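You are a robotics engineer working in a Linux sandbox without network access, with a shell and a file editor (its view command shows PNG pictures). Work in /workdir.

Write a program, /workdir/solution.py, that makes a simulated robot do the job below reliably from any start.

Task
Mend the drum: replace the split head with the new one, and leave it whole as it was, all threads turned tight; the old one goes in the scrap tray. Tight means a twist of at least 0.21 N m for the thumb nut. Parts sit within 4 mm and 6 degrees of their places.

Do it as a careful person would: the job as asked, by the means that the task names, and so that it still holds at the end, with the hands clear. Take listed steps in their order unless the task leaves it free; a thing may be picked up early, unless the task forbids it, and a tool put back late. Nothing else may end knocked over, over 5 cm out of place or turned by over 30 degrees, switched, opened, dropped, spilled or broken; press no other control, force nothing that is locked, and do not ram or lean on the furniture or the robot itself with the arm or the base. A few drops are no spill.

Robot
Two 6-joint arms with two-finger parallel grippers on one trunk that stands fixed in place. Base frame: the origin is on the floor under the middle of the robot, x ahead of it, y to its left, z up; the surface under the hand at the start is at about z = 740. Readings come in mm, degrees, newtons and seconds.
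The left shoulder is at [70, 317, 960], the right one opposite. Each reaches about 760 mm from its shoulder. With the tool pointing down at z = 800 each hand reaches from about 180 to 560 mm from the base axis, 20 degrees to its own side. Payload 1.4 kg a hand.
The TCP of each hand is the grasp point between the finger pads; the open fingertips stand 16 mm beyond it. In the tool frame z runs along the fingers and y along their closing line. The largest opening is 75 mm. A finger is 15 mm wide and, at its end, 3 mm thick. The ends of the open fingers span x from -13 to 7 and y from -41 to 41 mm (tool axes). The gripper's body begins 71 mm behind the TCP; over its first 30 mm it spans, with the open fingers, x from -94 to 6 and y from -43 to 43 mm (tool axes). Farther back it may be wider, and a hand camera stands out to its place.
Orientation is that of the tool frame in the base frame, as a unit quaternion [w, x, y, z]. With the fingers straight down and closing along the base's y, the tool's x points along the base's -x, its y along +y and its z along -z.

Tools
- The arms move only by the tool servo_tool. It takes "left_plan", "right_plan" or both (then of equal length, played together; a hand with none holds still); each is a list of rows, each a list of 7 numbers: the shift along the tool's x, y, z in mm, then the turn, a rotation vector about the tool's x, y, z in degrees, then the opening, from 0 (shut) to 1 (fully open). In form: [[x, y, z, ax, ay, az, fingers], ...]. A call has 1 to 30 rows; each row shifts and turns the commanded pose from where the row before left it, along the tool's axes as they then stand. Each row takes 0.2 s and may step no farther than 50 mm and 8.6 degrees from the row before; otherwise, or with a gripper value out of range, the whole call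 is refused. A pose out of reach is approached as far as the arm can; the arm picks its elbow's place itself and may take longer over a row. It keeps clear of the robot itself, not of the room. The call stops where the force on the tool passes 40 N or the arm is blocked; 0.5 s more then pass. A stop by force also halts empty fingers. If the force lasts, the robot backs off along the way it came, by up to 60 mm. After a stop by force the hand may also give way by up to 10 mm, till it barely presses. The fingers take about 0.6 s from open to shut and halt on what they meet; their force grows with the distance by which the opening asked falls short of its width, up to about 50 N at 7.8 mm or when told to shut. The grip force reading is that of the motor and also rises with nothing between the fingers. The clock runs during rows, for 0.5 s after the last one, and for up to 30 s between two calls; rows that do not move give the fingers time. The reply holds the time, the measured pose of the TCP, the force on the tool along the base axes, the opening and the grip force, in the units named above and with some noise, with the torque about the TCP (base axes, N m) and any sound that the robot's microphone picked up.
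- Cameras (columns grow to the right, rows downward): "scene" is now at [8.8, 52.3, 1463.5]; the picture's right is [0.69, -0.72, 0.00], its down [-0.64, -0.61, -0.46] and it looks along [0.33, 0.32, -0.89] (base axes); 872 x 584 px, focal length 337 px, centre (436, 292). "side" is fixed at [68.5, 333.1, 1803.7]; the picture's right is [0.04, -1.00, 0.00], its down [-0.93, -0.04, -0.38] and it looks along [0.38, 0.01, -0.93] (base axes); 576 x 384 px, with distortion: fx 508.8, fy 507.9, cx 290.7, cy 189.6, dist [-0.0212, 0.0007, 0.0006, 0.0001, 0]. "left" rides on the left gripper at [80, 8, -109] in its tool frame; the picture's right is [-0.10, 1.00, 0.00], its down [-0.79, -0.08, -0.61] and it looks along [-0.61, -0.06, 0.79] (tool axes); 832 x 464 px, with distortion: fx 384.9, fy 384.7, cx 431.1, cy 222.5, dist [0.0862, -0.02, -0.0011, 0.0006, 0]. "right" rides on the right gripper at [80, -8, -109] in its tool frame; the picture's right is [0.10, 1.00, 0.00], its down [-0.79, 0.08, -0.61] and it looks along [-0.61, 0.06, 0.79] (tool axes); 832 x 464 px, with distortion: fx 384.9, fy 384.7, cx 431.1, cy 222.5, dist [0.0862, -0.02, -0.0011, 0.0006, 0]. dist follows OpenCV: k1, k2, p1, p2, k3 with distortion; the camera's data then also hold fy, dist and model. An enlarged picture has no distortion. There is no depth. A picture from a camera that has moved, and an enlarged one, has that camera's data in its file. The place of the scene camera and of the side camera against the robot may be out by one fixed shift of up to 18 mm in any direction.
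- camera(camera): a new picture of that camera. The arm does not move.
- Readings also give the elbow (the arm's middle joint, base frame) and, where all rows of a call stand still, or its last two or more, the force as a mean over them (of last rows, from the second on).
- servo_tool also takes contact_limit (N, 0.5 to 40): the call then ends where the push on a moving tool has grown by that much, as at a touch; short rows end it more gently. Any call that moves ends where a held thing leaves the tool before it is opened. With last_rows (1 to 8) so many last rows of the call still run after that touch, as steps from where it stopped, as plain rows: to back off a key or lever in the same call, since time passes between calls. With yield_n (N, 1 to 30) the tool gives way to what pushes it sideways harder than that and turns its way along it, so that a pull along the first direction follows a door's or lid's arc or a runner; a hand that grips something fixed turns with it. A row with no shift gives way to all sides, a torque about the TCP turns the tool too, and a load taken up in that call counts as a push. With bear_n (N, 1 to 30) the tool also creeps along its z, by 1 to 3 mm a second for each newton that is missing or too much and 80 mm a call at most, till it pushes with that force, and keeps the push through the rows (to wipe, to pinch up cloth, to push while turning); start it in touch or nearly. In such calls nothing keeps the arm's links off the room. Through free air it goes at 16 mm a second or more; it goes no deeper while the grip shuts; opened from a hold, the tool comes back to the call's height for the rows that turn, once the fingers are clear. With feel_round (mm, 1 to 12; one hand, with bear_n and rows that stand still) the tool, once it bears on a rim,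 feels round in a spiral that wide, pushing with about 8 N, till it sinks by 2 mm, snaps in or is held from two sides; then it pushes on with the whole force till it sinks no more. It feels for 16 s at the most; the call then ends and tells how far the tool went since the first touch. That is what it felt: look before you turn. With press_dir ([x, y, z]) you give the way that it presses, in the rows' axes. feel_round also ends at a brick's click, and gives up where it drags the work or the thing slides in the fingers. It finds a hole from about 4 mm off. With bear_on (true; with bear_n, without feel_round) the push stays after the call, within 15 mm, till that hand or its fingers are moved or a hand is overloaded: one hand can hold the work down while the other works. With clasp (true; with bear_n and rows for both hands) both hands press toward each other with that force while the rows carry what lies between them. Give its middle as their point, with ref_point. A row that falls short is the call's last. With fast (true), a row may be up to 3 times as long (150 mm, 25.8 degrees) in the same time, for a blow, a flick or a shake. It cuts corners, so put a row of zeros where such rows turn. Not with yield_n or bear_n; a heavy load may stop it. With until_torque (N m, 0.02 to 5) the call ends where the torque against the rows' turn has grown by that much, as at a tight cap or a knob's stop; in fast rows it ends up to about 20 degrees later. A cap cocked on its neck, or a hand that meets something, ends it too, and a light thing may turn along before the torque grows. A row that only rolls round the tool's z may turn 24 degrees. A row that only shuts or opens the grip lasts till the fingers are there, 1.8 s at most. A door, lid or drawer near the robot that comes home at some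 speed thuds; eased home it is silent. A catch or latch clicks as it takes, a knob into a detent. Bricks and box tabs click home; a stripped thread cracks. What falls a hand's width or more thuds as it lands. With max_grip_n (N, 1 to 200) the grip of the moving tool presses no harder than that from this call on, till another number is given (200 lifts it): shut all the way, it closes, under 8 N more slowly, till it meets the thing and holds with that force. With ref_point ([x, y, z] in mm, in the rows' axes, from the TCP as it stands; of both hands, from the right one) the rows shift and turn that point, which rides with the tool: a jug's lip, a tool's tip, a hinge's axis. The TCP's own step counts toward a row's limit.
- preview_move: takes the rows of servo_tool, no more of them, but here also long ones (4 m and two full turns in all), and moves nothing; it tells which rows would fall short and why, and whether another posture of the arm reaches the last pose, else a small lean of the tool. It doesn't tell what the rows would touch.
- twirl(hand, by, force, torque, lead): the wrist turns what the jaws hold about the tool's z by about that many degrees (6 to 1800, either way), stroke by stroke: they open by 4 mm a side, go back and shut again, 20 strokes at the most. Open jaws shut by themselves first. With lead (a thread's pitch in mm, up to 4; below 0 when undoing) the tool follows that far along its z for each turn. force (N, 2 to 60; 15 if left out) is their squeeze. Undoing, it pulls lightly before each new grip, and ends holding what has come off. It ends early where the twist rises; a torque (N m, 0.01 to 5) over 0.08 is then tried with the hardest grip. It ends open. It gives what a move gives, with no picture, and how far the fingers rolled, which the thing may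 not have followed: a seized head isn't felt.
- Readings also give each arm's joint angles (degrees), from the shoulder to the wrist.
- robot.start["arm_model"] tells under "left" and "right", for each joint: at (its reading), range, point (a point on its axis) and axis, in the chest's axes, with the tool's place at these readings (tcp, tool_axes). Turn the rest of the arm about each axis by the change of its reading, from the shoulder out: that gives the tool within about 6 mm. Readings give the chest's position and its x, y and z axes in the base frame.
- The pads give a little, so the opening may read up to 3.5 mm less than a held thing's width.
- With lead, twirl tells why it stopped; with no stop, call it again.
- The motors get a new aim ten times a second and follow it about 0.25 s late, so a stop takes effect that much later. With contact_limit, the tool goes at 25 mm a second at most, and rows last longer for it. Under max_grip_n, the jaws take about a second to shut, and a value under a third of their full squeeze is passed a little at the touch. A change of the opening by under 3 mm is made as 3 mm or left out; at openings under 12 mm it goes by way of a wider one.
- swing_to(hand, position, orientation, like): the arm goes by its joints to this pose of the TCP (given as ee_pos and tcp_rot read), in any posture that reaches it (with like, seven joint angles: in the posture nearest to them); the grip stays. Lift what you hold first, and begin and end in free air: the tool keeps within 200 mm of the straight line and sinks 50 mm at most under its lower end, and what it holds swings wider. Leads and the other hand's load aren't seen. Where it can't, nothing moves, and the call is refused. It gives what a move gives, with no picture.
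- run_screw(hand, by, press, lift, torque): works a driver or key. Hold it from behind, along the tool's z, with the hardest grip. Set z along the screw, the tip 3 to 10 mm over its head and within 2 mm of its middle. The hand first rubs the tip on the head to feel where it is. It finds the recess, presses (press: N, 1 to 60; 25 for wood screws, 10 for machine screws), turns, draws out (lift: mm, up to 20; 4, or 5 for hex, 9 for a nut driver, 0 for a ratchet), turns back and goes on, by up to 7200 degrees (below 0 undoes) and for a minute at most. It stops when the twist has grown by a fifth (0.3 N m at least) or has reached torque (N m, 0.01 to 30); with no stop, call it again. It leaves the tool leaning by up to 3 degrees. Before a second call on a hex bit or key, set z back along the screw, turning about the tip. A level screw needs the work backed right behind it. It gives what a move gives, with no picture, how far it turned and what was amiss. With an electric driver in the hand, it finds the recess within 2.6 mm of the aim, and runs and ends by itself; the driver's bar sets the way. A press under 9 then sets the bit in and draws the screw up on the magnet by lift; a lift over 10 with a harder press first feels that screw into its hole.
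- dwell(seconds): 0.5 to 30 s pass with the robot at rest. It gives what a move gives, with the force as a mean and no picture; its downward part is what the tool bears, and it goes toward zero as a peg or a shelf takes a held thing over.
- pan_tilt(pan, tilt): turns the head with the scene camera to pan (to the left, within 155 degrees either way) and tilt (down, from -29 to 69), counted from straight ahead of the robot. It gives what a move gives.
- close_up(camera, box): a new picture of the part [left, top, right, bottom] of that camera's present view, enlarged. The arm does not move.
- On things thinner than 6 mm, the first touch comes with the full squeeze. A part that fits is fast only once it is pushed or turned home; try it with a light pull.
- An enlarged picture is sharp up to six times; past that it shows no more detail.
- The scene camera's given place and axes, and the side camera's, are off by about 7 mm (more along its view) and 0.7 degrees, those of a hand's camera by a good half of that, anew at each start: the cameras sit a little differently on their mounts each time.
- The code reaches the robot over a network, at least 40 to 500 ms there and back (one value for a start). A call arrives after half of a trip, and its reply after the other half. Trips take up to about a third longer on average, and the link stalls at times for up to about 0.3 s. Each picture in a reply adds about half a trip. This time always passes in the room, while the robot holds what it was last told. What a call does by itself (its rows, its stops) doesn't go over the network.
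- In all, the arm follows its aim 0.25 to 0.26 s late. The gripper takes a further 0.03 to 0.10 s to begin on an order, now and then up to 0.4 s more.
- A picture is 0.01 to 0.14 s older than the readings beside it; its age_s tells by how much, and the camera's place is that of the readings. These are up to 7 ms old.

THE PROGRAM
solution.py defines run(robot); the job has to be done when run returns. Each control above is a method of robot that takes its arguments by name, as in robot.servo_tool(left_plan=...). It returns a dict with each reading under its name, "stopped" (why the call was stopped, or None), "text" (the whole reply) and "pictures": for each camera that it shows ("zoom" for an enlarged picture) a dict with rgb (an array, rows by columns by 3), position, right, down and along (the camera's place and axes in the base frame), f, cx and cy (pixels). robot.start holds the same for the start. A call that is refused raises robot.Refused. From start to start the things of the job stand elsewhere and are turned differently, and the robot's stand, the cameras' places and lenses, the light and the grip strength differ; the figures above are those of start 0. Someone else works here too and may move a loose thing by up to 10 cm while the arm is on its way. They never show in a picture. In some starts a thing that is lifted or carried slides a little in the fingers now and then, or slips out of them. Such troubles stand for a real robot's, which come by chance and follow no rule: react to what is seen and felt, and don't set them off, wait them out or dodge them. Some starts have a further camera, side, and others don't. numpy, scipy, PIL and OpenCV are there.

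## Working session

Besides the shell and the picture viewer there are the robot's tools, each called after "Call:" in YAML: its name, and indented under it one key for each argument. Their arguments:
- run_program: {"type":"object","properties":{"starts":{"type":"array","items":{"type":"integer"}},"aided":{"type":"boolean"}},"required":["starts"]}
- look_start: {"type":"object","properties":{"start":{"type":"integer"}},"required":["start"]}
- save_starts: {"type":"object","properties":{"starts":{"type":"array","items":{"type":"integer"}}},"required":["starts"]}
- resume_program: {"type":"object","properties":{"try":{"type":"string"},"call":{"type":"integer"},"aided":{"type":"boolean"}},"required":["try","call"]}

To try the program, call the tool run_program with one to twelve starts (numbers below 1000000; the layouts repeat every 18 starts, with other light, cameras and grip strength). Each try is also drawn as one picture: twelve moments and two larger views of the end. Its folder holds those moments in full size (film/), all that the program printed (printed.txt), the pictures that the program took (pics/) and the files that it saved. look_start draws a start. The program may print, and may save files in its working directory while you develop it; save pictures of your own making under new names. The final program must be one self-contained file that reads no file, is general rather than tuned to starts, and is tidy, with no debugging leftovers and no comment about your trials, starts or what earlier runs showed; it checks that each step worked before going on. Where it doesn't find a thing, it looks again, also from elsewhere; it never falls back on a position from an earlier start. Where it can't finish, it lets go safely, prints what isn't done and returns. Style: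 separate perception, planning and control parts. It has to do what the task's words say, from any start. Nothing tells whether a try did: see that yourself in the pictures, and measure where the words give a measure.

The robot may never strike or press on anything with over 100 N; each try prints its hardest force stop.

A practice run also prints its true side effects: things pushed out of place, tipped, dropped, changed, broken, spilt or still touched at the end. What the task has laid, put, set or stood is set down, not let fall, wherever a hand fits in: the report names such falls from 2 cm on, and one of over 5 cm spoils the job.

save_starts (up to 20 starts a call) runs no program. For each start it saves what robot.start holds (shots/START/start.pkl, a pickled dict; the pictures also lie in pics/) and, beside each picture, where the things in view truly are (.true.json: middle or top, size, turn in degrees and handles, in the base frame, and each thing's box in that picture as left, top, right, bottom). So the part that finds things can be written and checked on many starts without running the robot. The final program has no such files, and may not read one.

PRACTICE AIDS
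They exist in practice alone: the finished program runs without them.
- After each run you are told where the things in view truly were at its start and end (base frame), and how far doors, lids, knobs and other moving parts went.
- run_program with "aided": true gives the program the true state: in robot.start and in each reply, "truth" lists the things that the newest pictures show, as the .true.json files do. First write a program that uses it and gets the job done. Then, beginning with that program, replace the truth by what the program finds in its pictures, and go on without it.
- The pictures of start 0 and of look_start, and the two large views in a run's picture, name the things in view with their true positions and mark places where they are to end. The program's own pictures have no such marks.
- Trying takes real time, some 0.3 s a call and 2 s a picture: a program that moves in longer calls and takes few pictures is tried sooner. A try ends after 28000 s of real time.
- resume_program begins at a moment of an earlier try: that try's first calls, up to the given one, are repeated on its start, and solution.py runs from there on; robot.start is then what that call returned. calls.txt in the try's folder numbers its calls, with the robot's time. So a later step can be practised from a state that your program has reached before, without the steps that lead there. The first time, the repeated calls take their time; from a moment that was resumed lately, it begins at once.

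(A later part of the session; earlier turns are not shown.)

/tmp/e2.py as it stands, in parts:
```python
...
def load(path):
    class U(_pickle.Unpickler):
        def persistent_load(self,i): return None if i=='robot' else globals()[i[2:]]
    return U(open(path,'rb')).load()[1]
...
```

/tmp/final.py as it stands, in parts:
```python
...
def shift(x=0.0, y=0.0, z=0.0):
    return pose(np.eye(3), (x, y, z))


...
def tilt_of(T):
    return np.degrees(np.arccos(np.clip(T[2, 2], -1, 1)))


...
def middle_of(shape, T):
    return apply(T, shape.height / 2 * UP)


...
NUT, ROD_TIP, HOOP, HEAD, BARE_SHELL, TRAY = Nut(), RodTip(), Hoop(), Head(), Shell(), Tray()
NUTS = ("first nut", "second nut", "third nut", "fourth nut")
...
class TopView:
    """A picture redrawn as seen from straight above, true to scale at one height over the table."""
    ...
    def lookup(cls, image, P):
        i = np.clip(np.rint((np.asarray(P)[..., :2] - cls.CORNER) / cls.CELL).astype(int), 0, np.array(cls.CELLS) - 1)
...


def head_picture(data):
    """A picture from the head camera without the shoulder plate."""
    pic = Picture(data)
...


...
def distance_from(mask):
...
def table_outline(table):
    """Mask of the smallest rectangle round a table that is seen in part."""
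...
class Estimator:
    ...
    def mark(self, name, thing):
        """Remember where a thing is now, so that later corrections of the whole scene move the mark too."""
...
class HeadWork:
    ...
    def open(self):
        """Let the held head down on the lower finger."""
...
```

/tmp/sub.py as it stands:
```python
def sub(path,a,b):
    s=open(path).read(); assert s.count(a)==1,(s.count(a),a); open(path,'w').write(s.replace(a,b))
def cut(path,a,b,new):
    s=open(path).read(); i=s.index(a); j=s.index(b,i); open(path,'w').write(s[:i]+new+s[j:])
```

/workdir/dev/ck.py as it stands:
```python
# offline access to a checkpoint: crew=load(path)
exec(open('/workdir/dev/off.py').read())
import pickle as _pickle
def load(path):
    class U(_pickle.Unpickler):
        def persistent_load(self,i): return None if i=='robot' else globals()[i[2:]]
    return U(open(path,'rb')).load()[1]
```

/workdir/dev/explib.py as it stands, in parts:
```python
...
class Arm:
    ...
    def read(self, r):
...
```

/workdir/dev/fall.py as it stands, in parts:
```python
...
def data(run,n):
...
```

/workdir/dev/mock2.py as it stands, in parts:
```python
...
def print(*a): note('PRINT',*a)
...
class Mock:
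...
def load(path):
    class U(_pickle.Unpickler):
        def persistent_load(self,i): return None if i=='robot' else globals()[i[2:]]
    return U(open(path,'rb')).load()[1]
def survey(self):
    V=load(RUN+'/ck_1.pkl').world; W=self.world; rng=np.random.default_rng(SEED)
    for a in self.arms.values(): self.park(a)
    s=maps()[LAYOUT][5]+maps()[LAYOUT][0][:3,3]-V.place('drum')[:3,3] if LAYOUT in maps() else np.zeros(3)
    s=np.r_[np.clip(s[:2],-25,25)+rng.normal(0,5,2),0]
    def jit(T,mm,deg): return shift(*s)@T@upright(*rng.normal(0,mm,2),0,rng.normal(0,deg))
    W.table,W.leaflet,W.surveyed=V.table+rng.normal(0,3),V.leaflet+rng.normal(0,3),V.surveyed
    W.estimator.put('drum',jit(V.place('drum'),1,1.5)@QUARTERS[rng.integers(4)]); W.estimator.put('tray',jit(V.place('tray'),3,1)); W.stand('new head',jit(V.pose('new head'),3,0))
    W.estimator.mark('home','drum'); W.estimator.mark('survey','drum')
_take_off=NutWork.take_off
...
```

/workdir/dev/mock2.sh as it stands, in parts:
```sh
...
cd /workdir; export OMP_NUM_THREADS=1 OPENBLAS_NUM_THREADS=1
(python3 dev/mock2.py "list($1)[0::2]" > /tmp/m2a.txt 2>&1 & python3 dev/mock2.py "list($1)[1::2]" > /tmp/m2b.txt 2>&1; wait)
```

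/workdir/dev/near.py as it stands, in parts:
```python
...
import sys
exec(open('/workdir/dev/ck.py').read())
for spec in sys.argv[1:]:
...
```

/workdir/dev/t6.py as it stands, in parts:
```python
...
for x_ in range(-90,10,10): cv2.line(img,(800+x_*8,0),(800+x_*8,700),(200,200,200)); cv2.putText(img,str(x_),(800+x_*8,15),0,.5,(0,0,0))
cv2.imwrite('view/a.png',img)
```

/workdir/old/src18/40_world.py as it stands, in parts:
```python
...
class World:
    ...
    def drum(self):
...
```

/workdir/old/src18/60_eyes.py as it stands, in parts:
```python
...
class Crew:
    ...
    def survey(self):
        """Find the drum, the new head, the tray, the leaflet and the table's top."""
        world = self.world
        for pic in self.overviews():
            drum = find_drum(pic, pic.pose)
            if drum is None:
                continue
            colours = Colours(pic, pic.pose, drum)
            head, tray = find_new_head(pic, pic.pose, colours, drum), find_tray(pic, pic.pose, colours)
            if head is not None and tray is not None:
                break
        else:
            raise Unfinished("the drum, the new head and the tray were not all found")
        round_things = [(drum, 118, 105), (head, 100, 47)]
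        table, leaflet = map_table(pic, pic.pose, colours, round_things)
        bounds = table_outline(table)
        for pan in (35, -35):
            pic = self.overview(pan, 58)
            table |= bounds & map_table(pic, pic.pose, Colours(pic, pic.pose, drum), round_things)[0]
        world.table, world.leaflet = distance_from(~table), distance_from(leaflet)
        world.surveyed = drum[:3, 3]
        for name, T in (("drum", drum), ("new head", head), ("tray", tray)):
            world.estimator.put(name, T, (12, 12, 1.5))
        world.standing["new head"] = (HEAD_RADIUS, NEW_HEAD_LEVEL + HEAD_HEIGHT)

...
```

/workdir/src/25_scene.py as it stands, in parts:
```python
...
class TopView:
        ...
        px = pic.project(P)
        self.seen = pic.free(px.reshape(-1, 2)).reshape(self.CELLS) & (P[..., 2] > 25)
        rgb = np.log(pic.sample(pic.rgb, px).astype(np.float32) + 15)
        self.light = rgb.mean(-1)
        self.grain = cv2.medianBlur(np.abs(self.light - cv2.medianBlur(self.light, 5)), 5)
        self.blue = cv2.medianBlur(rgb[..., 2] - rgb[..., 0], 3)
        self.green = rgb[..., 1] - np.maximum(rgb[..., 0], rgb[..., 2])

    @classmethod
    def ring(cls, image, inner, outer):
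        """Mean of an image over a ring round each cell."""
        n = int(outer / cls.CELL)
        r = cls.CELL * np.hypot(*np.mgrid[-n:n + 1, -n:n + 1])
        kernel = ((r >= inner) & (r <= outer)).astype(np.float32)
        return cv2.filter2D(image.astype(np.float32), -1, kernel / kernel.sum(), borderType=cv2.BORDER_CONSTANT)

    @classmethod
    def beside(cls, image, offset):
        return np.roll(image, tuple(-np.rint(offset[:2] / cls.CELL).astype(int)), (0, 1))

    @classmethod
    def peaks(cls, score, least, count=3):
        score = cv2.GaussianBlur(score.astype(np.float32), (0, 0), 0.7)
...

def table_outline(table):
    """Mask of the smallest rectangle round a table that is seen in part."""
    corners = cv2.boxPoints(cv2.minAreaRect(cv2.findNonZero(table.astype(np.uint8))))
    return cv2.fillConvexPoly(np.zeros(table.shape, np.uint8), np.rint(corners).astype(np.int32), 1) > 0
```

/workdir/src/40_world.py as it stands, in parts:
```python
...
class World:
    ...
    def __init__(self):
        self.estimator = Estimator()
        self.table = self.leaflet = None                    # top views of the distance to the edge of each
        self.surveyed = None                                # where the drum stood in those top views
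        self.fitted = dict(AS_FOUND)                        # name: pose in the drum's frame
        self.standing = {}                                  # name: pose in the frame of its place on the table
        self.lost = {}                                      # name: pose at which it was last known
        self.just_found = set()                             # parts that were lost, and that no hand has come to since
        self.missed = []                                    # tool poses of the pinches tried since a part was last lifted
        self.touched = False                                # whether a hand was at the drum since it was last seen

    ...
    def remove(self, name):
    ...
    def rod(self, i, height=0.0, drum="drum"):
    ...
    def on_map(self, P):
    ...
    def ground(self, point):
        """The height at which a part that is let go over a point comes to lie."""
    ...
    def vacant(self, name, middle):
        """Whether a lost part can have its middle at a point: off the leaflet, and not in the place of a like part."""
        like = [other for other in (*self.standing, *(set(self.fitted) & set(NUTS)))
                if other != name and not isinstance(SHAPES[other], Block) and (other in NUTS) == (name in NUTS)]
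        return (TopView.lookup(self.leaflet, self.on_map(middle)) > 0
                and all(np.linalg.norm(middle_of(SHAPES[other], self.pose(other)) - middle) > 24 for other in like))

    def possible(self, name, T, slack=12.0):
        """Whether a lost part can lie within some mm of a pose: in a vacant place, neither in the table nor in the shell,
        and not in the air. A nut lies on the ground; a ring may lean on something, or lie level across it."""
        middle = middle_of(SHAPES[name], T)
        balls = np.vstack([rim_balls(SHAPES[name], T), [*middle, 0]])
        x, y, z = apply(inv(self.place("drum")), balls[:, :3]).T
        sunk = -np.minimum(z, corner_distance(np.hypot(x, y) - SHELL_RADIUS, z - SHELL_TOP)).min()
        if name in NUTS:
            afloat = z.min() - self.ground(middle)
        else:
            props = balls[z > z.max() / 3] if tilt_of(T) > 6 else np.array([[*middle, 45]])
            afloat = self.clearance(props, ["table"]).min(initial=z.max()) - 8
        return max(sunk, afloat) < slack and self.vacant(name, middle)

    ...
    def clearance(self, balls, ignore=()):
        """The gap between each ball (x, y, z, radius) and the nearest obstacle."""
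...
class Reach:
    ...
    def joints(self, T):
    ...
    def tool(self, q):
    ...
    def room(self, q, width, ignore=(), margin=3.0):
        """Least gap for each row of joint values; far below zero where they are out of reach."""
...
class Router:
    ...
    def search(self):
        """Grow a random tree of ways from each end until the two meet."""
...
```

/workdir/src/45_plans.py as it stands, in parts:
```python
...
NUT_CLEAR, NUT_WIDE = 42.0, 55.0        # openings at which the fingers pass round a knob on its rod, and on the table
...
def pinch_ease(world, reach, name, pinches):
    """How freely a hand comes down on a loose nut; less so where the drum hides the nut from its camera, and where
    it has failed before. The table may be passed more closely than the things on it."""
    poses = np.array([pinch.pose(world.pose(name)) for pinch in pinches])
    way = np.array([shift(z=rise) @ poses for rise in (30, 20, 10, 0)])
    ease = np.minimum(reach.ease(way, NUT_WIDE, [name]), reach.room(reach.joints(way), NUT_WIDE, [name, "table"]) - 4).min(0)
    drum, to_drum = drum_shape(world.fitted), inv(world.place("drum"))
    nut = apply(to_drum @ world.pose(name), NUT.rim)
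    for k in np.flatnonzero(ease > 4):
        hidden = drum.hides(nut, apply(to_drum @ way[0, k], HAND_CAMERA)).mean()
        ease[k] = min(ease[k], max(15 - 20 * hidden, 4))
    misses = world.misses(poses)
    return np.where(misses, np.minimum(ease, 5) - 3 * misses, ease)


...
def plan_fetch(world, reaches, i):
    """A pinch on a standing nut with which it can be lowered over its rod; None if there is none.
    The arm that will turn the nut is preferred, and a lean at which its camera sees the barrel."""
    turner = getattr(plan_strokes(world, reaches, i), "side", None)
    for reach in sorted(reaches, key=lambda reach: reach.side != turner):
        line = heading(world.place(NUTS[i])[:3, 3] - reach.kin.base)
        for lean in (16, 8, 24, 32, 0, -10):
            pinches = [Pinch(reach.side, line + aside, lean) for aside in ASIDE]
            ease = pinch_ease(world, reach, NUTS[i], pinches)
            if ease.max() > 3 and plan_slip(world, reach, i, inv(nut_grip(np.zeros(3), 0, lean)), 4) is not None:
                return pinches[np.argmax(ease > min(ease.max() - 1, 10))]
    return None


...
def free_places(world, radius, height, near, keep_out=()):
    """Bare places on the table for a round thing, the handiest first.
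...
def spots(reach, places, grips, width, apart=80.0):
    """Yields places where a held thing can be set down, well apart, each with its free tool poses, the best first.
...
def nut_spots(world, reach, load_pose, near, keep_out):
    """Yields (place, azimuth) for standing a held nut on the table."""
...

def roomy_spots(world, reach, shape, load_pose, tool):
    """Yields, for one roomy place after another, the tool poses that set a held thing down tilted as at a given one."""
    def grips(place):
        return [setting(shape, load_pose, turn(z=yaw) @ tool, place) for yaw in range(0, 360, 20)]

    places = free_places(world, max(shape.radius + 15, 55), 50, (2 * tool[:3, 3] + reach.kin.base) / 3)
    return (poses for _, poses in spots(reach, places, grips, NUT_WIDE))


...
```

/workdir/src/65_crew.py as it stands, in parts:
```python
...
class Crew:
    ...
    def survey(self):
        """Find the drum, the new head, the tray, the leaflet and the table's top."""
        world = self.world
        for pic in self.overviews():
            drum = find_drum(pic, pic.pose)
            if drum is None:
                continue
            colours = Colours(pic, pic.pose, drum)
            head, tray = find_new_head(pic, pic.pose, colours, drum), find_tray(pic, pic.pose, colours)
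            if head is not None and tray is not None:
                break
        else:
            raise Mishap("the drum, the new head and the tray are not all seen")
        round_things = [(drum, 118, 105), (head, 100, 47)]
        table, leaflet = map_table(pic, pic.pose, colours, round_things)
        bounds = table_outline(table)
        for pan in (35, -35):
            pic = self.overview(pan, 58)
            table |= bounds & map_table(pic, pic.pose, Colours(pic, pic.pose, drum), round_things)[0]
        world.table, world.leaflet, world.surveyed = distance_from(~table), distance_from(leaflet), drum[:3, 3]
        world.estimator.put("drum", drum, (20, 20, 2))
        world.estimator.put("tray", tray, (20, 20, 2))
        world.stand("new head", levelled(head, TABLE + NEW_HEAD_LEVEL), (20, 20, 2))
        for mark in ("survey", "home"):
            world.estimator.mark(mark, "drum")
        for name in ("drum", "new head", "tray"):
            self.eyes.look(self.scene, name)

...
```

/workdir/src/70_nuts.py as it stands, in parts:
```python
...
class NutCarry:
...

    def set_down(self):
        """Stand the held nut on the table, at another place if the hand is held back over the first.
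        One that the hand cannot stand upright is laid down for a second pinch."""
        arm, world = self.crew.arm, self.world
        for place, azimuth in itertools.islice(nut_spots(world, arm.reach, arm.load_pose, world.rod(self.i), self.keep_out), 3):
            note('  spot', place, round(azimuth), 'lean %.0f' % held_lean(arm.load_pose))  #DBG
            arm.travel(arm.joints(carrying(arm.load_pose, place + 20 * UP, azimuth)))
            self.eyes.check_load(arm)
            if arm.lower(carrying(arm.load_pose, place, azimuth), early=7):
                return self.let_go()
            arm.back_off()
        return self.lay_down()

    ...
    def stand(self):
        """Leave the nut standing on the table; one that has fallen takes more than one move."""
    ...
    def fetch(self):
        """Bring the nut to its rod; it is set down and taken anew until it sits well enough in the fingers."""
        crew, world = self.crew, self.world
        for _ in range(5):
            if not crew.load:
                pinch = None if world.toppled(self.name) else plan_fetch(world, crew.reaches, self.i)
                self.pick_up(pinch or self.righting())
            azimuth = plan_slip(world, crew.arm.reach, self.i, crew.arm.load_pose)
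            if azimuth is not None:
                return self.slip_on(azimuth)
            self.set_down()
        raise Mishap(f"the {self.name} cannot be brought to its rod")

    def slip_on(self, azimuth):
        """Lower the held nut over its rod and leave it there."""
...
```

```bash
cd /workdir; rm -rf old/src_039; cp -r src old/src_039; cat dev/fall_nut.py; cat dev/mc_nut.py | head -70
```

```text
import sys
exec(open('/workdir/dev/fall.py').read().split("if __name__")[0])
def ncases():
    for run in sorted(glob.glob('/workdir/runs/03[4-5]_*')):
        ck=None; last=None
        for l in open(run+'/notes.txt'):
            if l.startswith('CHECKPOINT'): ck=l.split()[1]
            m=re.match(r' fallen (\w+ nut) # (\d+) sup (\S+).*true \[(.*)\] (\S+) (\S+)',l)
            if not m or int(m[2]) not in numbers(run): continue
            true=np.array(eval(m[4])); d=data(run,int(m[2]))
            if d['position'][2]<1300 or last is not None and np.linalg.norm(true-last)<8 or not 745<true[2]<770: continue
            last=true; yield run,ck,m[1],int(m[2]),true,int(m[5]),int(m[6])
for k,(run,ck,name,n,true,yaw,tilt) in enumerate(ncases()):
    if k%4!=int(sys.argv[1]): continue
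    crew=load(f'{run}/ck_{ck}.pkl'); W=crew.world; W.remove("hoop's place")
    for x in NUTS: W.remove(x)
    out=[]
    def fallen(name,pic,fit,T,camera,others): out.append((fit,T))
    def view(viewer,centre=None,radius=0):
        p=head_picture(data(run,n)); crew.scene.given=p.pose; return p
    crew.eyes.view=view; t=time.time()
    ok=crew.eyes.search(crew.scene,name,true+[10,10,0],40); fit,T=out[-1]
    e=middle_of(NUT,T)-true
    print(k,'ok' if ok else 'NO','%.2f'%fit.support,e.round().astype(int),'%.0f/%d'%(tilt_of(T),tilt),end=' | ',flush=True)
# Monte-Carlo of moved / toppled nuts on the mock robot
import sys,copy
src=open('/workdir/dev/mock.py').read(); exec(src[:src.index('for LAYOUT in')])
rng=np.random.default_rng(int(os.environ.get('SEED',0)))
def find_lost(self,name):
    T=self.world.lost.pop(name); t=tilt_of(T)
    T=nut_at_rest(T) if 45<t<125 else rested(NUT,upright(*middle_of(NUT,T),0)@turn(y=0 if t<12 else 180 if t>140 else 72)@shift(z=-18),TABLE)
    self.world.lay(name,T)
Crew.find_lost=find_lost
def check_load(self,arm,pic=None):
    if arm.load in NUTS and not getattr(arm,'noised',None) is arm.load_pose:
        arm.hold(arm.load,shift(*PINCH)@turn(y=rng.normal(0,2.5))@shift(*-PINCH)@arm.load_pose); arm.noised=arm.load_pose
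for LAYOUT in [int(a) for a in sys.argv[2:]]:
    Eyes.check_load=lambda *a,**k: None
    robot=Mock(); job=Job(robot)
    while job.steps[0][0]!='put the thumb nuts back': job.persist(job.steps.pop(0)[1])
    Eyes.check_load=check_load; res=[]
    for trial in range(int(sys.argv[1])):
        j=copy.deepcopy(job,{id(START):START}); W=j.world; i=int(rng.integers(4)); name=NUTS[i]; p0=W.pose(name)[:3,3]; W.remove(name)
        while True:
            p=p0+rng.uniform(10,100)*direction(rng.uniform(0,360)); tilt=[0,72,72,180][trial%4]
            T=rested(NUT,upright(*p,rng.uniform(0,360))@turn(y=tilt)@shift(z=-18),TABLE)
            if W.clearance(rim_balls(NUT,T),['table']).min()>3 and TopView.lookup(W.table,W.on_map(p))>20: break
        gap=W.clearance(rim_balls(NUT,T),['table']).min(); W.lay(name,T); N.clear()
        try:
            j.persist(lambda: NutCarry(j.crew,i).fetch()); r=str(sum(l.startswith('PICK') for l in N))+'!'*sum(l.startswith('MISHAP') for l in N)
        except Unfinished as e: r=f'FAIL({p[:2].round()} gap {gap:.0f} {e})'
        res.append({0:'s',72:'l',180:'u'}[tilt]+r)
        if len(r)>1 or int(r)>4: open(f'/tmp/mc_{LAYOUT}_{trial}.txt','w').write('\n'.join(l for l in N if not l.startswith(('   ','INSERT','PRINT'))))
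    sys.stdout.write(f"{LAYOUT}: {' '.join(res)}\n"); sys.stdout.flush()
```

```bash
cd /workdir; export OMP_NUM_THREADS=1; cat > /tmp/e1.py <<'EOF'
exec(open('/tmp/sub.py').read())
P='src/40_world.py'
sub(P,'''and not in the air. A nut lies on the ground; a ring may lean on something, or lie level across it."""''','''and not in the air. What is aslant leans on something, and a ring may also lie level across it."""''')
sub(P,'''            afloat = z.min() - self.ground(middle)
''','''            aslant = 25 < tilt_of(T) < 55 or 110 < tilt_of(T) < 160
            afloat = max(z.min() - self.ground(middle), aslant * self.clearance(balls, ["table"]).min())
''')
P='src/45_plans.py'
sub(P,'''    ease = np.minimum(reach.ease(way, NUT_WIDE, [name]), reach.room(reach.joints(way), NUT_WIDE, [name, "table"]) - 4).min(0)
''','''    room = reach.room(reach.joints(way), NUT_WIDE, [name, "table"])
    ease = np.min([reach.ease(way, NUT_WIDE, [name]), room - 4, (room - 1) / 3], (0, 1))
''')
sub(P,"for rise in (30, 20, 10, 0)])","for rise in (36, 24, 12, 0)])")
EOF
python3 /tmp/e1.py
cat > /tmp/t.py <<'EOF'
import sys
exec(open('/workdir/dev/fall.py').read().split("if __name__")[0])
C=[('039_start263',963,'third nut',(328,-114),130),('039_start263',965,'third nut',(328,-114),400),('039_start258',800,'fourth nut',(336,-649),130),('039_start258',802,'fourth nut',(336,-649),400),('039_start259',701,'second nut',(376,162),130),('039_start262',913,'third nut',(340,-90),130)]
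for run,n,name,p,r in C[int(sys.argv[1])::2]:
    run='/workdir/runs/'+run; crew=load(f'{run}/ck_7.pkl'); W=crew.world; W.remove(name); out=[]
    def fallen(name,pic,fit,T,camera,others): out.append((fit,T))
    def view(viewer,centre=None,radius=0):
        q=head_picture(data(run,n)); crew.scene.given=q.pose; return q
    crew.eyes.view=view
    ok=crew.eyes.search(crew.scene,name,np.r_[p,755],r)
    print(run[-3:],n,ok,[('%.2f'%f.support,f.count,middle_of(NUT,T).round().tolist(),round(tilt_of(T))) for f,T in out])
EOF
python3 /tmp/t.py 0 & python3 /tmp/t.py 1; wait; (python3 dev/fall_nut.py 0 > /tmp/a.txt & python3 dev/fall_nut.py 1 > /tmp/b.txt; wait); cat /tmp/a.txt /tmp/b.txt | sed 's/  */ /g' | cut -c1-1800
```

```text
263 963 True [('0.68', 91, [329.0, -113.0, 758.0], 2), ('0.69', 91, [329.0, -113.0, 758.0], 2)]
258 800 False [('0.43', 147, [482.0, -777.0, 762.0], 105), ('0.46', 142, [493.0, -799.0, 757.0], 75)]
259 701 True [('0.66', 152, [317.0, 94.0, 757.0], 74), ('0.66', 154, [317.0, 94.0, 757.0], 74)]
263 965 True [('0.54', 146, [558.0, -612.0, 753.0], 64), ('0.55', 146, [559.0, -613.0, 752.0], 64)]
258 802 True [('0.55', 151, [-49.0, -715.0, 749.0], 67), ('0.56', 151, [-49.0, -721.0, 742.0], 66)]
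262 913 True [('0.74', 87, [339.0, -91.0, 757.0], 1), ('0.74', 87, [339.0, -91.0, 757.0], 1)]
0 ok 0.84 [ 8 -2 6] 180/180 | 4 NO 0.43 [55 22 8] 127/180 | 8 ok 0.71 [ 0 -3 0] 67/72 | 12 ok 0.74 [ 0 -4 2] 71/72 | 16 ok 0.78 [-3 1 3] 0/0 | 20 ok 0.78 [-2 1 2] 0/0 | 24 ok 0.77 [-3 1 4] 0/0 | 28 ok 0.76 [-4 2 1] 71/73 | 32 ok 0.78 [-6 -2 -5] 1/0 | 36 ok 0.78 [ 0 -19 -4] 179/180 | 40 ok 0.83 [-8 2 -4] 72/72 | 1 ok 0.69 [ -4 -15 -10] 71/73 | 5 ok 0.83 [ 1 -3 1] 180/180 | 9 ok 0.69 [-2 -5 3] 72/73 | 13 ok 0.64 [-4 -6 4] 72/73 | 17 ok 0.78 [-4 0 7] 180/180 | 21 ok 0.78 [-3 0 6] 180/180 | 25 ok 0.77 [-3 0 6] 180/180 | 29 ok 0.65 [ 8 -3 4] 75/72 | 33 ok 0.80 [-13 10 -2] 0/0 | 37 ok 0.80 [-11 -5 1] 179/180 | 
```

```bash
cd /workdir; export OMP_NUM_THREADS=1; cat > /tmp/e1.py <<'EOF'
exec(open('/tmp/sub.py').read())
P='src/40_world.py'
sub(P,'''        self.table = self.leaflet = None                    # top views of the distance to the edge of each
''','''        self.table = None                                   # top view of the distance within the bare table's edge
        self.outline = self.leaflet = None                  # top views of the distance beyond the whole table, and the leaflet
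''')
sub(P,'''at a point: off the leaflet, and not in the place of a like part."""''','''at a point: over the table, off the leaflet, and apart from like parts."""''')
sub(P,'''        return (TopView.lookup(self.leaflet, self.on_map(middle)) > 0
''','''        return (TopView.lookup(self.outline, self.on_map(middle)) < 25 and TopView.lookup(self.leaflet, self.on_map(middle)) > 0
''')
P='src/65_crew.py'
sub(P,'''        world.table, world.leaflet, world.surveyed = distance_from(~table), distance_from(leaflet), drum[:3, 3]
''','''        world.table, world.outline, world.leaflet = map(distance_from, (~table, table_outline(table), leaflet))
        world.surveyed = drum[:3, 3]
''')
sub('dev/ck.py',"    return U(open(path,'rb')).load()[1]","    c=U(open(path,'rb')).load()[1]; c.world.outline=distance_from(table_outline(c.world.table>0)); return c")
for f in ('dev/mock.py','dev/mock2.py'):
    sub(f,"    W.estimator.mark('home','drum');","    W.outline=distance_from(table_outline(W.table>0)); W.estimator.mark('home','drum');")
EOF
python3 /tmp/e1.py; python3 /tmp/t.py 0 & python3 /tmp/t.py 1; wait
cat > /tmp/u.py <<'EOF'
exec(open('/workdir/dev/ck.py').read())
tiles=[]
for r in sorted(glob.glob('/workdir/runs/03[389]_*')):
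    W=load(r+'/ck_1.pkl').world
    img=np.zeros((*W.table.shape,3),np.uint8); img[W.outline<25]=(90,90,90); img[W.table>0]=(120,190,230); img[W.leaflet==0]=255
    img=cv2.resize(np.ascontiguousarray(img[::-1,::-1]),None,fx=0.5,fy=0.5); cv2.putText(img,r[-3:],(2,12),0,0.4,(0,255,0)); tiles.append(np.pad(img,((0,2),(0,2),(0,0)),constant_values=160))
cv2.imwrite('view/a.png',np.vstack([np.hstack(tiles[i:i+6]) for i in range(0,36,6)]))
EOF
python3 /tmp/u.py
```

```text
263 963 True [('0.68', 91, [329.0, -113.0, 758.0], 2), ('0.69', 91, [329.0, -113.0, 758.0], 2)]
258 800 False [('0.43', 147, [482.0, -777.0, 762.0], 105), ('0.46', 142, [493.0, -799.0, 757.0], 75)]
259 701 True [('0.66', 152, [317.0, 94.0, 757.0], 74), ('0.66', 154, [317.0, 94.0, 757.0], 74)]
263 965 True [('0.64', 149, [324.0, -114.0, 762.0], 108), ('0.64', 148, [323.0, -114.0, 764.0], 109)]
258 802 True [('0.54', 146, [-35.0, -586.0, 758.0], 99), ('0.56', 147, [-47.0, -609.0, 761.0], 81)]
262 913 True [('0.74', 87, [339.0, -91.0, 757.0], 1), ('0.74', 87, [339.0, -91.0, 757.0], 1)]
```

View /workdir/view/a.png

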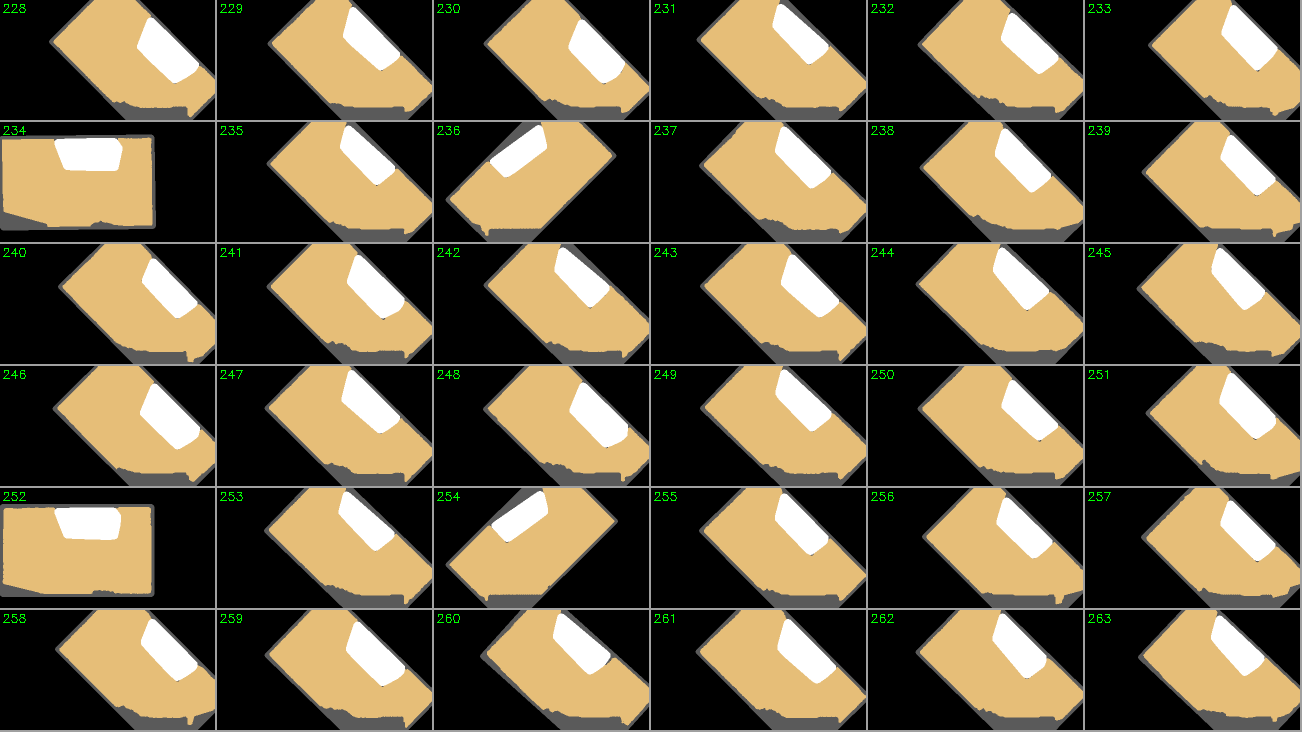

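```bash
cd /workdir; export OMP_NUM_THREADS=1; cat > /tmp/e1.py <<'EOF'
exec(open('/tmp/sub.py').read())
P='src/40_world.py'
sub(P,'''        self.table = None                                   # top view of the distance within the bare table's edge
        self.outline = self.leaflet = None                  # top views of the distance beyond the whole table, and the leaflet
        self.surveyed = None                                # where the drum stood in those top views
''','''        self.table = self.leaflet = None                    # top views of the distance to the edge of each
        self.corners = self.surveyed = None                 # where the table's corners and the drum are in those views
''')
sub(P,'''        return (TopView.lookup(self.outline, self.on_map(middle)) < 25 and TopView.lookup(self.leaflet, self.on_map(middle)) > 0
''','''        point = self.on_map(middle)
        return (cv2.pointPolygonTest(self.corners, point[:2].tolist(), True) > -25 and TopView.lookup(self.leaflet, point) > 0
''')
sub(P,'110 < tilt_of(T) < 160','103 < tilt_of(T) < 160')
P='src/65_crew.py'
sub(P,'''        world.table, world.outline, world.leaflet = map(distance_from, (~table, table_outline(table), leaflet))
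        world.surveyed = drum[:3, 3]
''','''        world.table, world.leaflet = distance_from(~table), distance_from(leaflet)
        world.corners, world.surveyed = table_corners(table), drum[:3, 3]
''')
sub(P,'bounds = table_outline(table)','bounds = TopView.within(table_corners(table))')
P='src/25_scene.py'
s=open(P).read(); s=s[:s.index('def table_outline(')]+'''def table_corners(table):
    """Corners of the smallest rectangle round a table that is seen in part."""
    return cv2.boxPoints(cv2.minAreaRect(TopView.GRID[table].astype(np.float32)))
'''; open(P,'w').write(s)
sub(P,'''    @classmethod
    def lookup(''','''    @classmethod
    def within(cls, corners):
        cells = np.rint((corners - cls.CORNER)[:, ::-1] / cls.CELL).astype(np.int32)
        return cv2.fillConvexPoly(np.zeros(cls.CELLS, np.uint8), cells, 1) > 0

    @classmethod
    def lookup(''')
sub('dev/ck.py',"c.world.outline=distance_from(table_outline(c.world.table>0))","c.world.corners=table_corners(c.world.table>0)")
for f in ('dev/mock.py','dev/mock2.py'):
    sub(f,"W.outline=distance_from(table_outline(W.table>0))","W.corners=table_corners(W.table>0)")
EOF
python3 /tmp/e1.py; python3 /tmp/t.py 0 & python3 /tmp/t.py 1; wait
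cat > /tmp/u.py <<'EOF'
exec(open('/workdir/dev/ck.py').read())
for r in sorted(glob.glob('/workdir/runs/039_*'))[:4]:
    t=load(r+'/ck_1.pkl').world.table>0
    c=cv2.boxPoints(cv2.minAreaRect(cv2.findNonZero(t.astype(np.uint8))))
    old=cv2.fillConvexPoly(np.zeros(t.shape,np.uint8),np.rint(c).astype(np.int32),1)>0
    print(old.sum(),(old!=TopView.within(table_corners(t))).sum(),end='; ')
EOF
python3 /tmp/u.py; echo; (timeout 500 python3 dev/mc_nut.py 12 1 4 7 14 > /tmp/a.txt 2>&1 & timeout 500 python3 dev/mc_nut.py 12 2 5 9 0 > /tmp/b.txt 2>&1; wait); cat /tmp/a.txt /tmp/b.txt | cut -c1-300
```

```text
263 965 True [('0.77', 95, [331.0, -114.0, 756.0], 3), ('0.85', 84, [330.0, -114.0, 758.0], 8)]
258 802 False [('0.00', 0, [0.0, 0.0, 19.0], 0)]
262 913 True [('0.74', 87, [339.0, -91.0, 757.0], 1), ('0.74', 87, [339.0, -91.0, 757.0], 1)]
263 963 True [('0.68', 91, [329.0, -113.0, 758.0], 2), ('0.69', 91, [329.0, -113.0, 758.0], 2)]
258 800 False [('0.43', 145, [460.0, -797.0, 762.0], 101), ('0.43', 145, [457.0, -793.0, 766.0], 101)]
259 701 True [('0.66', 152, [317.0, 94.0, 757.0], 74), ('0.66', 154, [317.0, 94.0, 757.0], 74)]
51852 0; 48377 0; 47018 260; 46583 0; 
1: s1 l3 l2 u3 s1 l3 l3 u3 s1 l3 l3 u3
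4: s1 l3 l3 u3 s1 l3 l3 u3 s3 l3 l3 u3
7: s1 l3 l2 u4 s1 l3 l3 u3 s1 l3 l3 u4
14: s1 l3 l2 u3 s17!!! l2 l3 u3 s1 l2 l3 u3
2: s1 l2 l3 u3 s1 l3 lFAIL([512. -88.] gap 23 there is no place for the third nut) u3 s1 l2 l3 u3
5: s1 l3 l3 u3 s1 l2 l3 u3 s1 l3 l2 u3
9: s1 l3 l3 u3 s1 l3 l2 u3 s1 l3 l3 u6
0: s1 l3 l3 u3 s1 l3 l3 u3 s2 l3 l3 u3
```

```bash
cd /workdir; head -14 /tmp/mc_14_4.txt | sed 's/0000000*[0-9]//' | cut -c1-120; echo ...; tail -4 /tmp/mc_14_4.txt | cut -c1-120; echo; echo; head -8 /tmp/mc_2_6.txt | cut -c1-140; echo; cat /tmp/mc_9_11.txt | sed 's/0000000*[0-9]//' | cut -c1-100 | head -14
```

```text
PICK fourth nut right -51 3 30.7 True 0 tilt 0
  spot [ 448. -138.  740.] -2 lean 3
PICK fourth nut right -2 3 30.7 True 0 tilt 0
  spot [ 448. -138.  740.] -2 lean 0
PICK fourth nut right -2 3 30.7 True 0 tilt 0
  spot [ 448. -138.  740.] -2 lean 0
PICK fourth nut right -2 3 30.7 True 0 tilt 0
  spot [ 448. -138.  740.] -2 lean 1
PICK fourth nut right -2 3 30.7 True 0 tilt 0
  spot [ 448. -138.  740.] -2 lean 5
MISHAP fetch < <lambda> the fourth nut cannot be brought to its rod
PICK fourth nut right -2 3 30.7 True 0 tilt 0
  spot [ 448. -138.  740.] -2 lean 0
PICK fourth nut right -2 3 30.7 True 0 tilt 0
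...
MISHAP fetch < <lambda> the fourth nut cannot be brought to its rod
PICK fourth nut right -2 3 30.700000000000003 True 0 tilt 0
  spot [ 304. -486.  740.] -37 lean 6
PICK fourth nut right -62 24 32.7 True 0 tilt 0


PICK third nut right 302 6 30.700000000000003 True 0 tilt 72
MISHAP needed < lay_down < set_down < fetch < <lambda> there is no place for the third nut
MISHAP needed < lay_down < set_down < fetch < <lambda> there is no place for the third nut
MISHAP needed < lay_down < set_down < fetch < <lambda> there is no place for the third nut
MISHAP needed < lay_down < set_down < fetch < <lambda> there is no place for the third nut
MISHAP needed < lay_down < set_down < fetch < <lambda> there is no place for the third nut
MISHAP needed < lay_down < set_down < fetch < <lambda> there is no place for the third nut
MISHAP needed < lay_down < set_down < fetch < <lambda> there is no place for the third nut

PICK fourth nut right 90 39 8.0 False 0 tilt 180
  lay [ 309.1 -533.9] -120 lean -138 tilt 110
PICK fourth nut right 240 45 30.7 True 0 tilt 72
  spot [ 472. -234.  740.] 89 lean -23
PICK fourth nut right 59 24 32.7 True 0 tilt 0
  spot [568. -66. 740.] 25 lean 21
PICK fourth nut right 50 24 32.7 True 0 tilt 0
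  spot [568. -66. 740.] 25 lean 21
PICK fourth nut right 50 24 32.7 True 0 tilt 0
  spot [556. -78. 740.] 24 lean 20
PICK fourth nut right 49 24 32.7 True 0 tilt 0
```

```bash
cd /workdir; export OMP_NUM_THREADS=1; cat > /tmp/e1.py <<'EOF'
exec(open('/tmp/sub.py').read())
P='src/45_plans.py'
sub(P,'''    """Yields, for one roomy place after another, the tool poses that set a held thing down tilted as at a given one."""''',
'''    """Yields, place by place and the roomy ones first, the tool poses that set a held thing down tilted as at a given one."""''')
sub(P,'''    places = free_places(world, max(shape.radius + 15, 55), 50, (2 * tool[:3, 3] + reach.kin.base) / 3)
    return (poses for _, poses in spots(reach, places, grips, NUT_WIDE))
''','''    for radius in (max(shape.radius + 15, 55), shape.radius + 10):
        places = free_places(world, radius, 50, (2 * tool[:3, 3] + reach.kin.base) / 3)
        yield from (poses for _, poses in spots(reach, places, grips, NUT_WIDE))
''')
sub(P,'''def roomy_spots(''','''def fetchable_first(world, reaches, i, options):
    """Yields (place, azimuth) options for standing a held nut, first those from which an arm can bring it to its rod."""
    others = []
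    for place, azimuth in itertools.islice(options, 12):
        world.stand(NUTS[i], shift(*place))
        pinch = plan_fetch(world, reaches, i)
        world.remove(NUTS[i])
        if pinch:
            yield place, azimuth
        else:
            others.append((place, azimuth))
    yield from others


def roomy_spots(''')
sub(P,'for lean in (16, 8, 24, 32, 0, -10):','for lean in (16, 8, 24, 32, 0, -10, 35):')
P='src/70_nuts.py'
sub(P,'''        for place, azimuth in itertools.islice(nut_spots(world, arm.reach, arm.load_pose, world.rod(self.i), self.keep_out), 3):
''','''        options = nut_spots(world, arm.reach, arm.load_pose, world.rod(self.i), self.keep_out)
        if to_fetch:
            options = fetchable_first(world, self.crew.reaches, self.i, options)
        for place, azimuth in itertools.islice(options, 3):
''')
sub(P,'''    def set_down(self):
        """Stand the held nut on the table, at another place if the hand is held back over the first.
''','''    def set_down(self, to_fetch=False):
        """Stand the held nut on the table, at another place if the hand is held back over the first.
''')
sub(P,'''                return self.slip_on(azimuth)
            self.set_down()
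''','''                return self.slip_on(azimuth)
            self.set_down(to_fetch=True)
''')
EOF
python3 /tmp/e1.py; rm -f /tmp/mc_*; (nohup python3 dev/mc_nut.py 12 1 4 7 14 3 6 8 10 12 > /tmp/a.txt 2>&1 &); (nohup python3 dev/mc_nut.py 12 2 5 9 0 13 15 16 17 2 > /tmp/b.txt 2>&1 &); sleep 575; cat /tmp/a.txt /tmp/b.txt | cut -c1-300
```

```text
1: s1 l3 l2 u3 s1 l3 l3 u3 s1 l3 l3 u3
4: s1 l3 l3 u3 s1 l3 l3 u3 s3 l3 l3 u3
7: s1 l3 l2 u3 s1 l2 l3 u4 s1 l3 l3 u4
14: s1 l3 l2 u3 s1 l3 l2 u3 s1 l2 l3 u3
3: s1 l3 l3 u3 s1 l3 l3 u3 s3 l3 l3 u2
6: s1 l3 l3 u3 s1 l3 l3 u3 s2 l3 l3 u3
8: s1 l3 l3 u3 s1 l2 l3 u3 s1 l3 l3 u3
2: s1 l2 l3 u3 s1 l3 l3 u3 s1 l2 l4 u4
5: s1 l3 l3 u3 s1 l3 l2 u3 s1 l3 l2 u3
9: s1 l3 l3 u3 s1 l3 l3 u3 s1 l2 l3 u3
0: s1 l3 l3 u3 s1 l3 l3 u4 s1 l3 l2 u3
13: s1 l3 l3 u4 s1 l3 l3 u4 s1 l3 l2 u4
15: s1 l3 l3 u3 s1 l3 l3 u3 s1 l3 l2 u3
16: s1 l2 l3 u3 s1 l2 l3 u3 s2 l3 l3 u3
17: s3 l3 l3 u3 s1 l2 l3 u3 s1 l3 l3 u3
2: s1 l2 l3 u3 s1 l3 l3 u3 s1 l2 l3 u3
```

```bash
cd /workdir && cat final.sh && cat dev/mock2.sh && ls src && wc -l src/* && diff -rq src old/src_039
```

```text
#!/bin/bash
# the self-contained program, without the development lines
cd /workdir; cat src/*.py | grep -v '#DBG$' > "${1:-solution.py}"
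python3 dev/lint.py "${1:-solution.py}"
# usage: mock2.sh "<python list of seeds>"
cd /workdir; export OMP_NUM_THREADS=1 OPENBLAS_NUM_THREADS=1
(python3 dev/mock2.py "list($1)[0::2]" > /tmp/m2a.txt 2>&1 & python3 dev/mock2.py "list($1)[1::2]" > /tmp/m2b.txt 2>&1; wait)
00_geometry.py
10_edges.py
20_shapes.py
25_scene.py
27_fallen.py
30_estimate.py
40_world.py
45_plans.py
50_arm.py
60_eyes.py
65_crew.py
70_nuts.py
75_hoop.py
80_heads.py
90_job.py
   189 src/00_geometry.py
   312 src/10_edges.py
   249 src/20_shapes.py
   186 src/25_scene.py
    82 src/27_fallen.py
   120 src/30_estimate.py
   344 src/40_world.py
   434 src/45_plans.py
   274 src/50_arm.py
   194 src/60_eyes.py
   192 src/65_crew.py
   360 src/70_nuts.py
   107 src/75_hoop.py
   154 src/80_heads.py
   188 src/90_job.py
  3385 total
Files src/25_scene.py and old/src_039/25_scene.py differ
Files src/40_world.py and old/src_039/40_world.py differ
Files src/45_plans.py and old/src_039/45_plans.py differ
Files src/65_crew.py and old/src_039/65_crew.py differ
Files src/70_nuts.py and old/src_039/70_nuts.py differ
```

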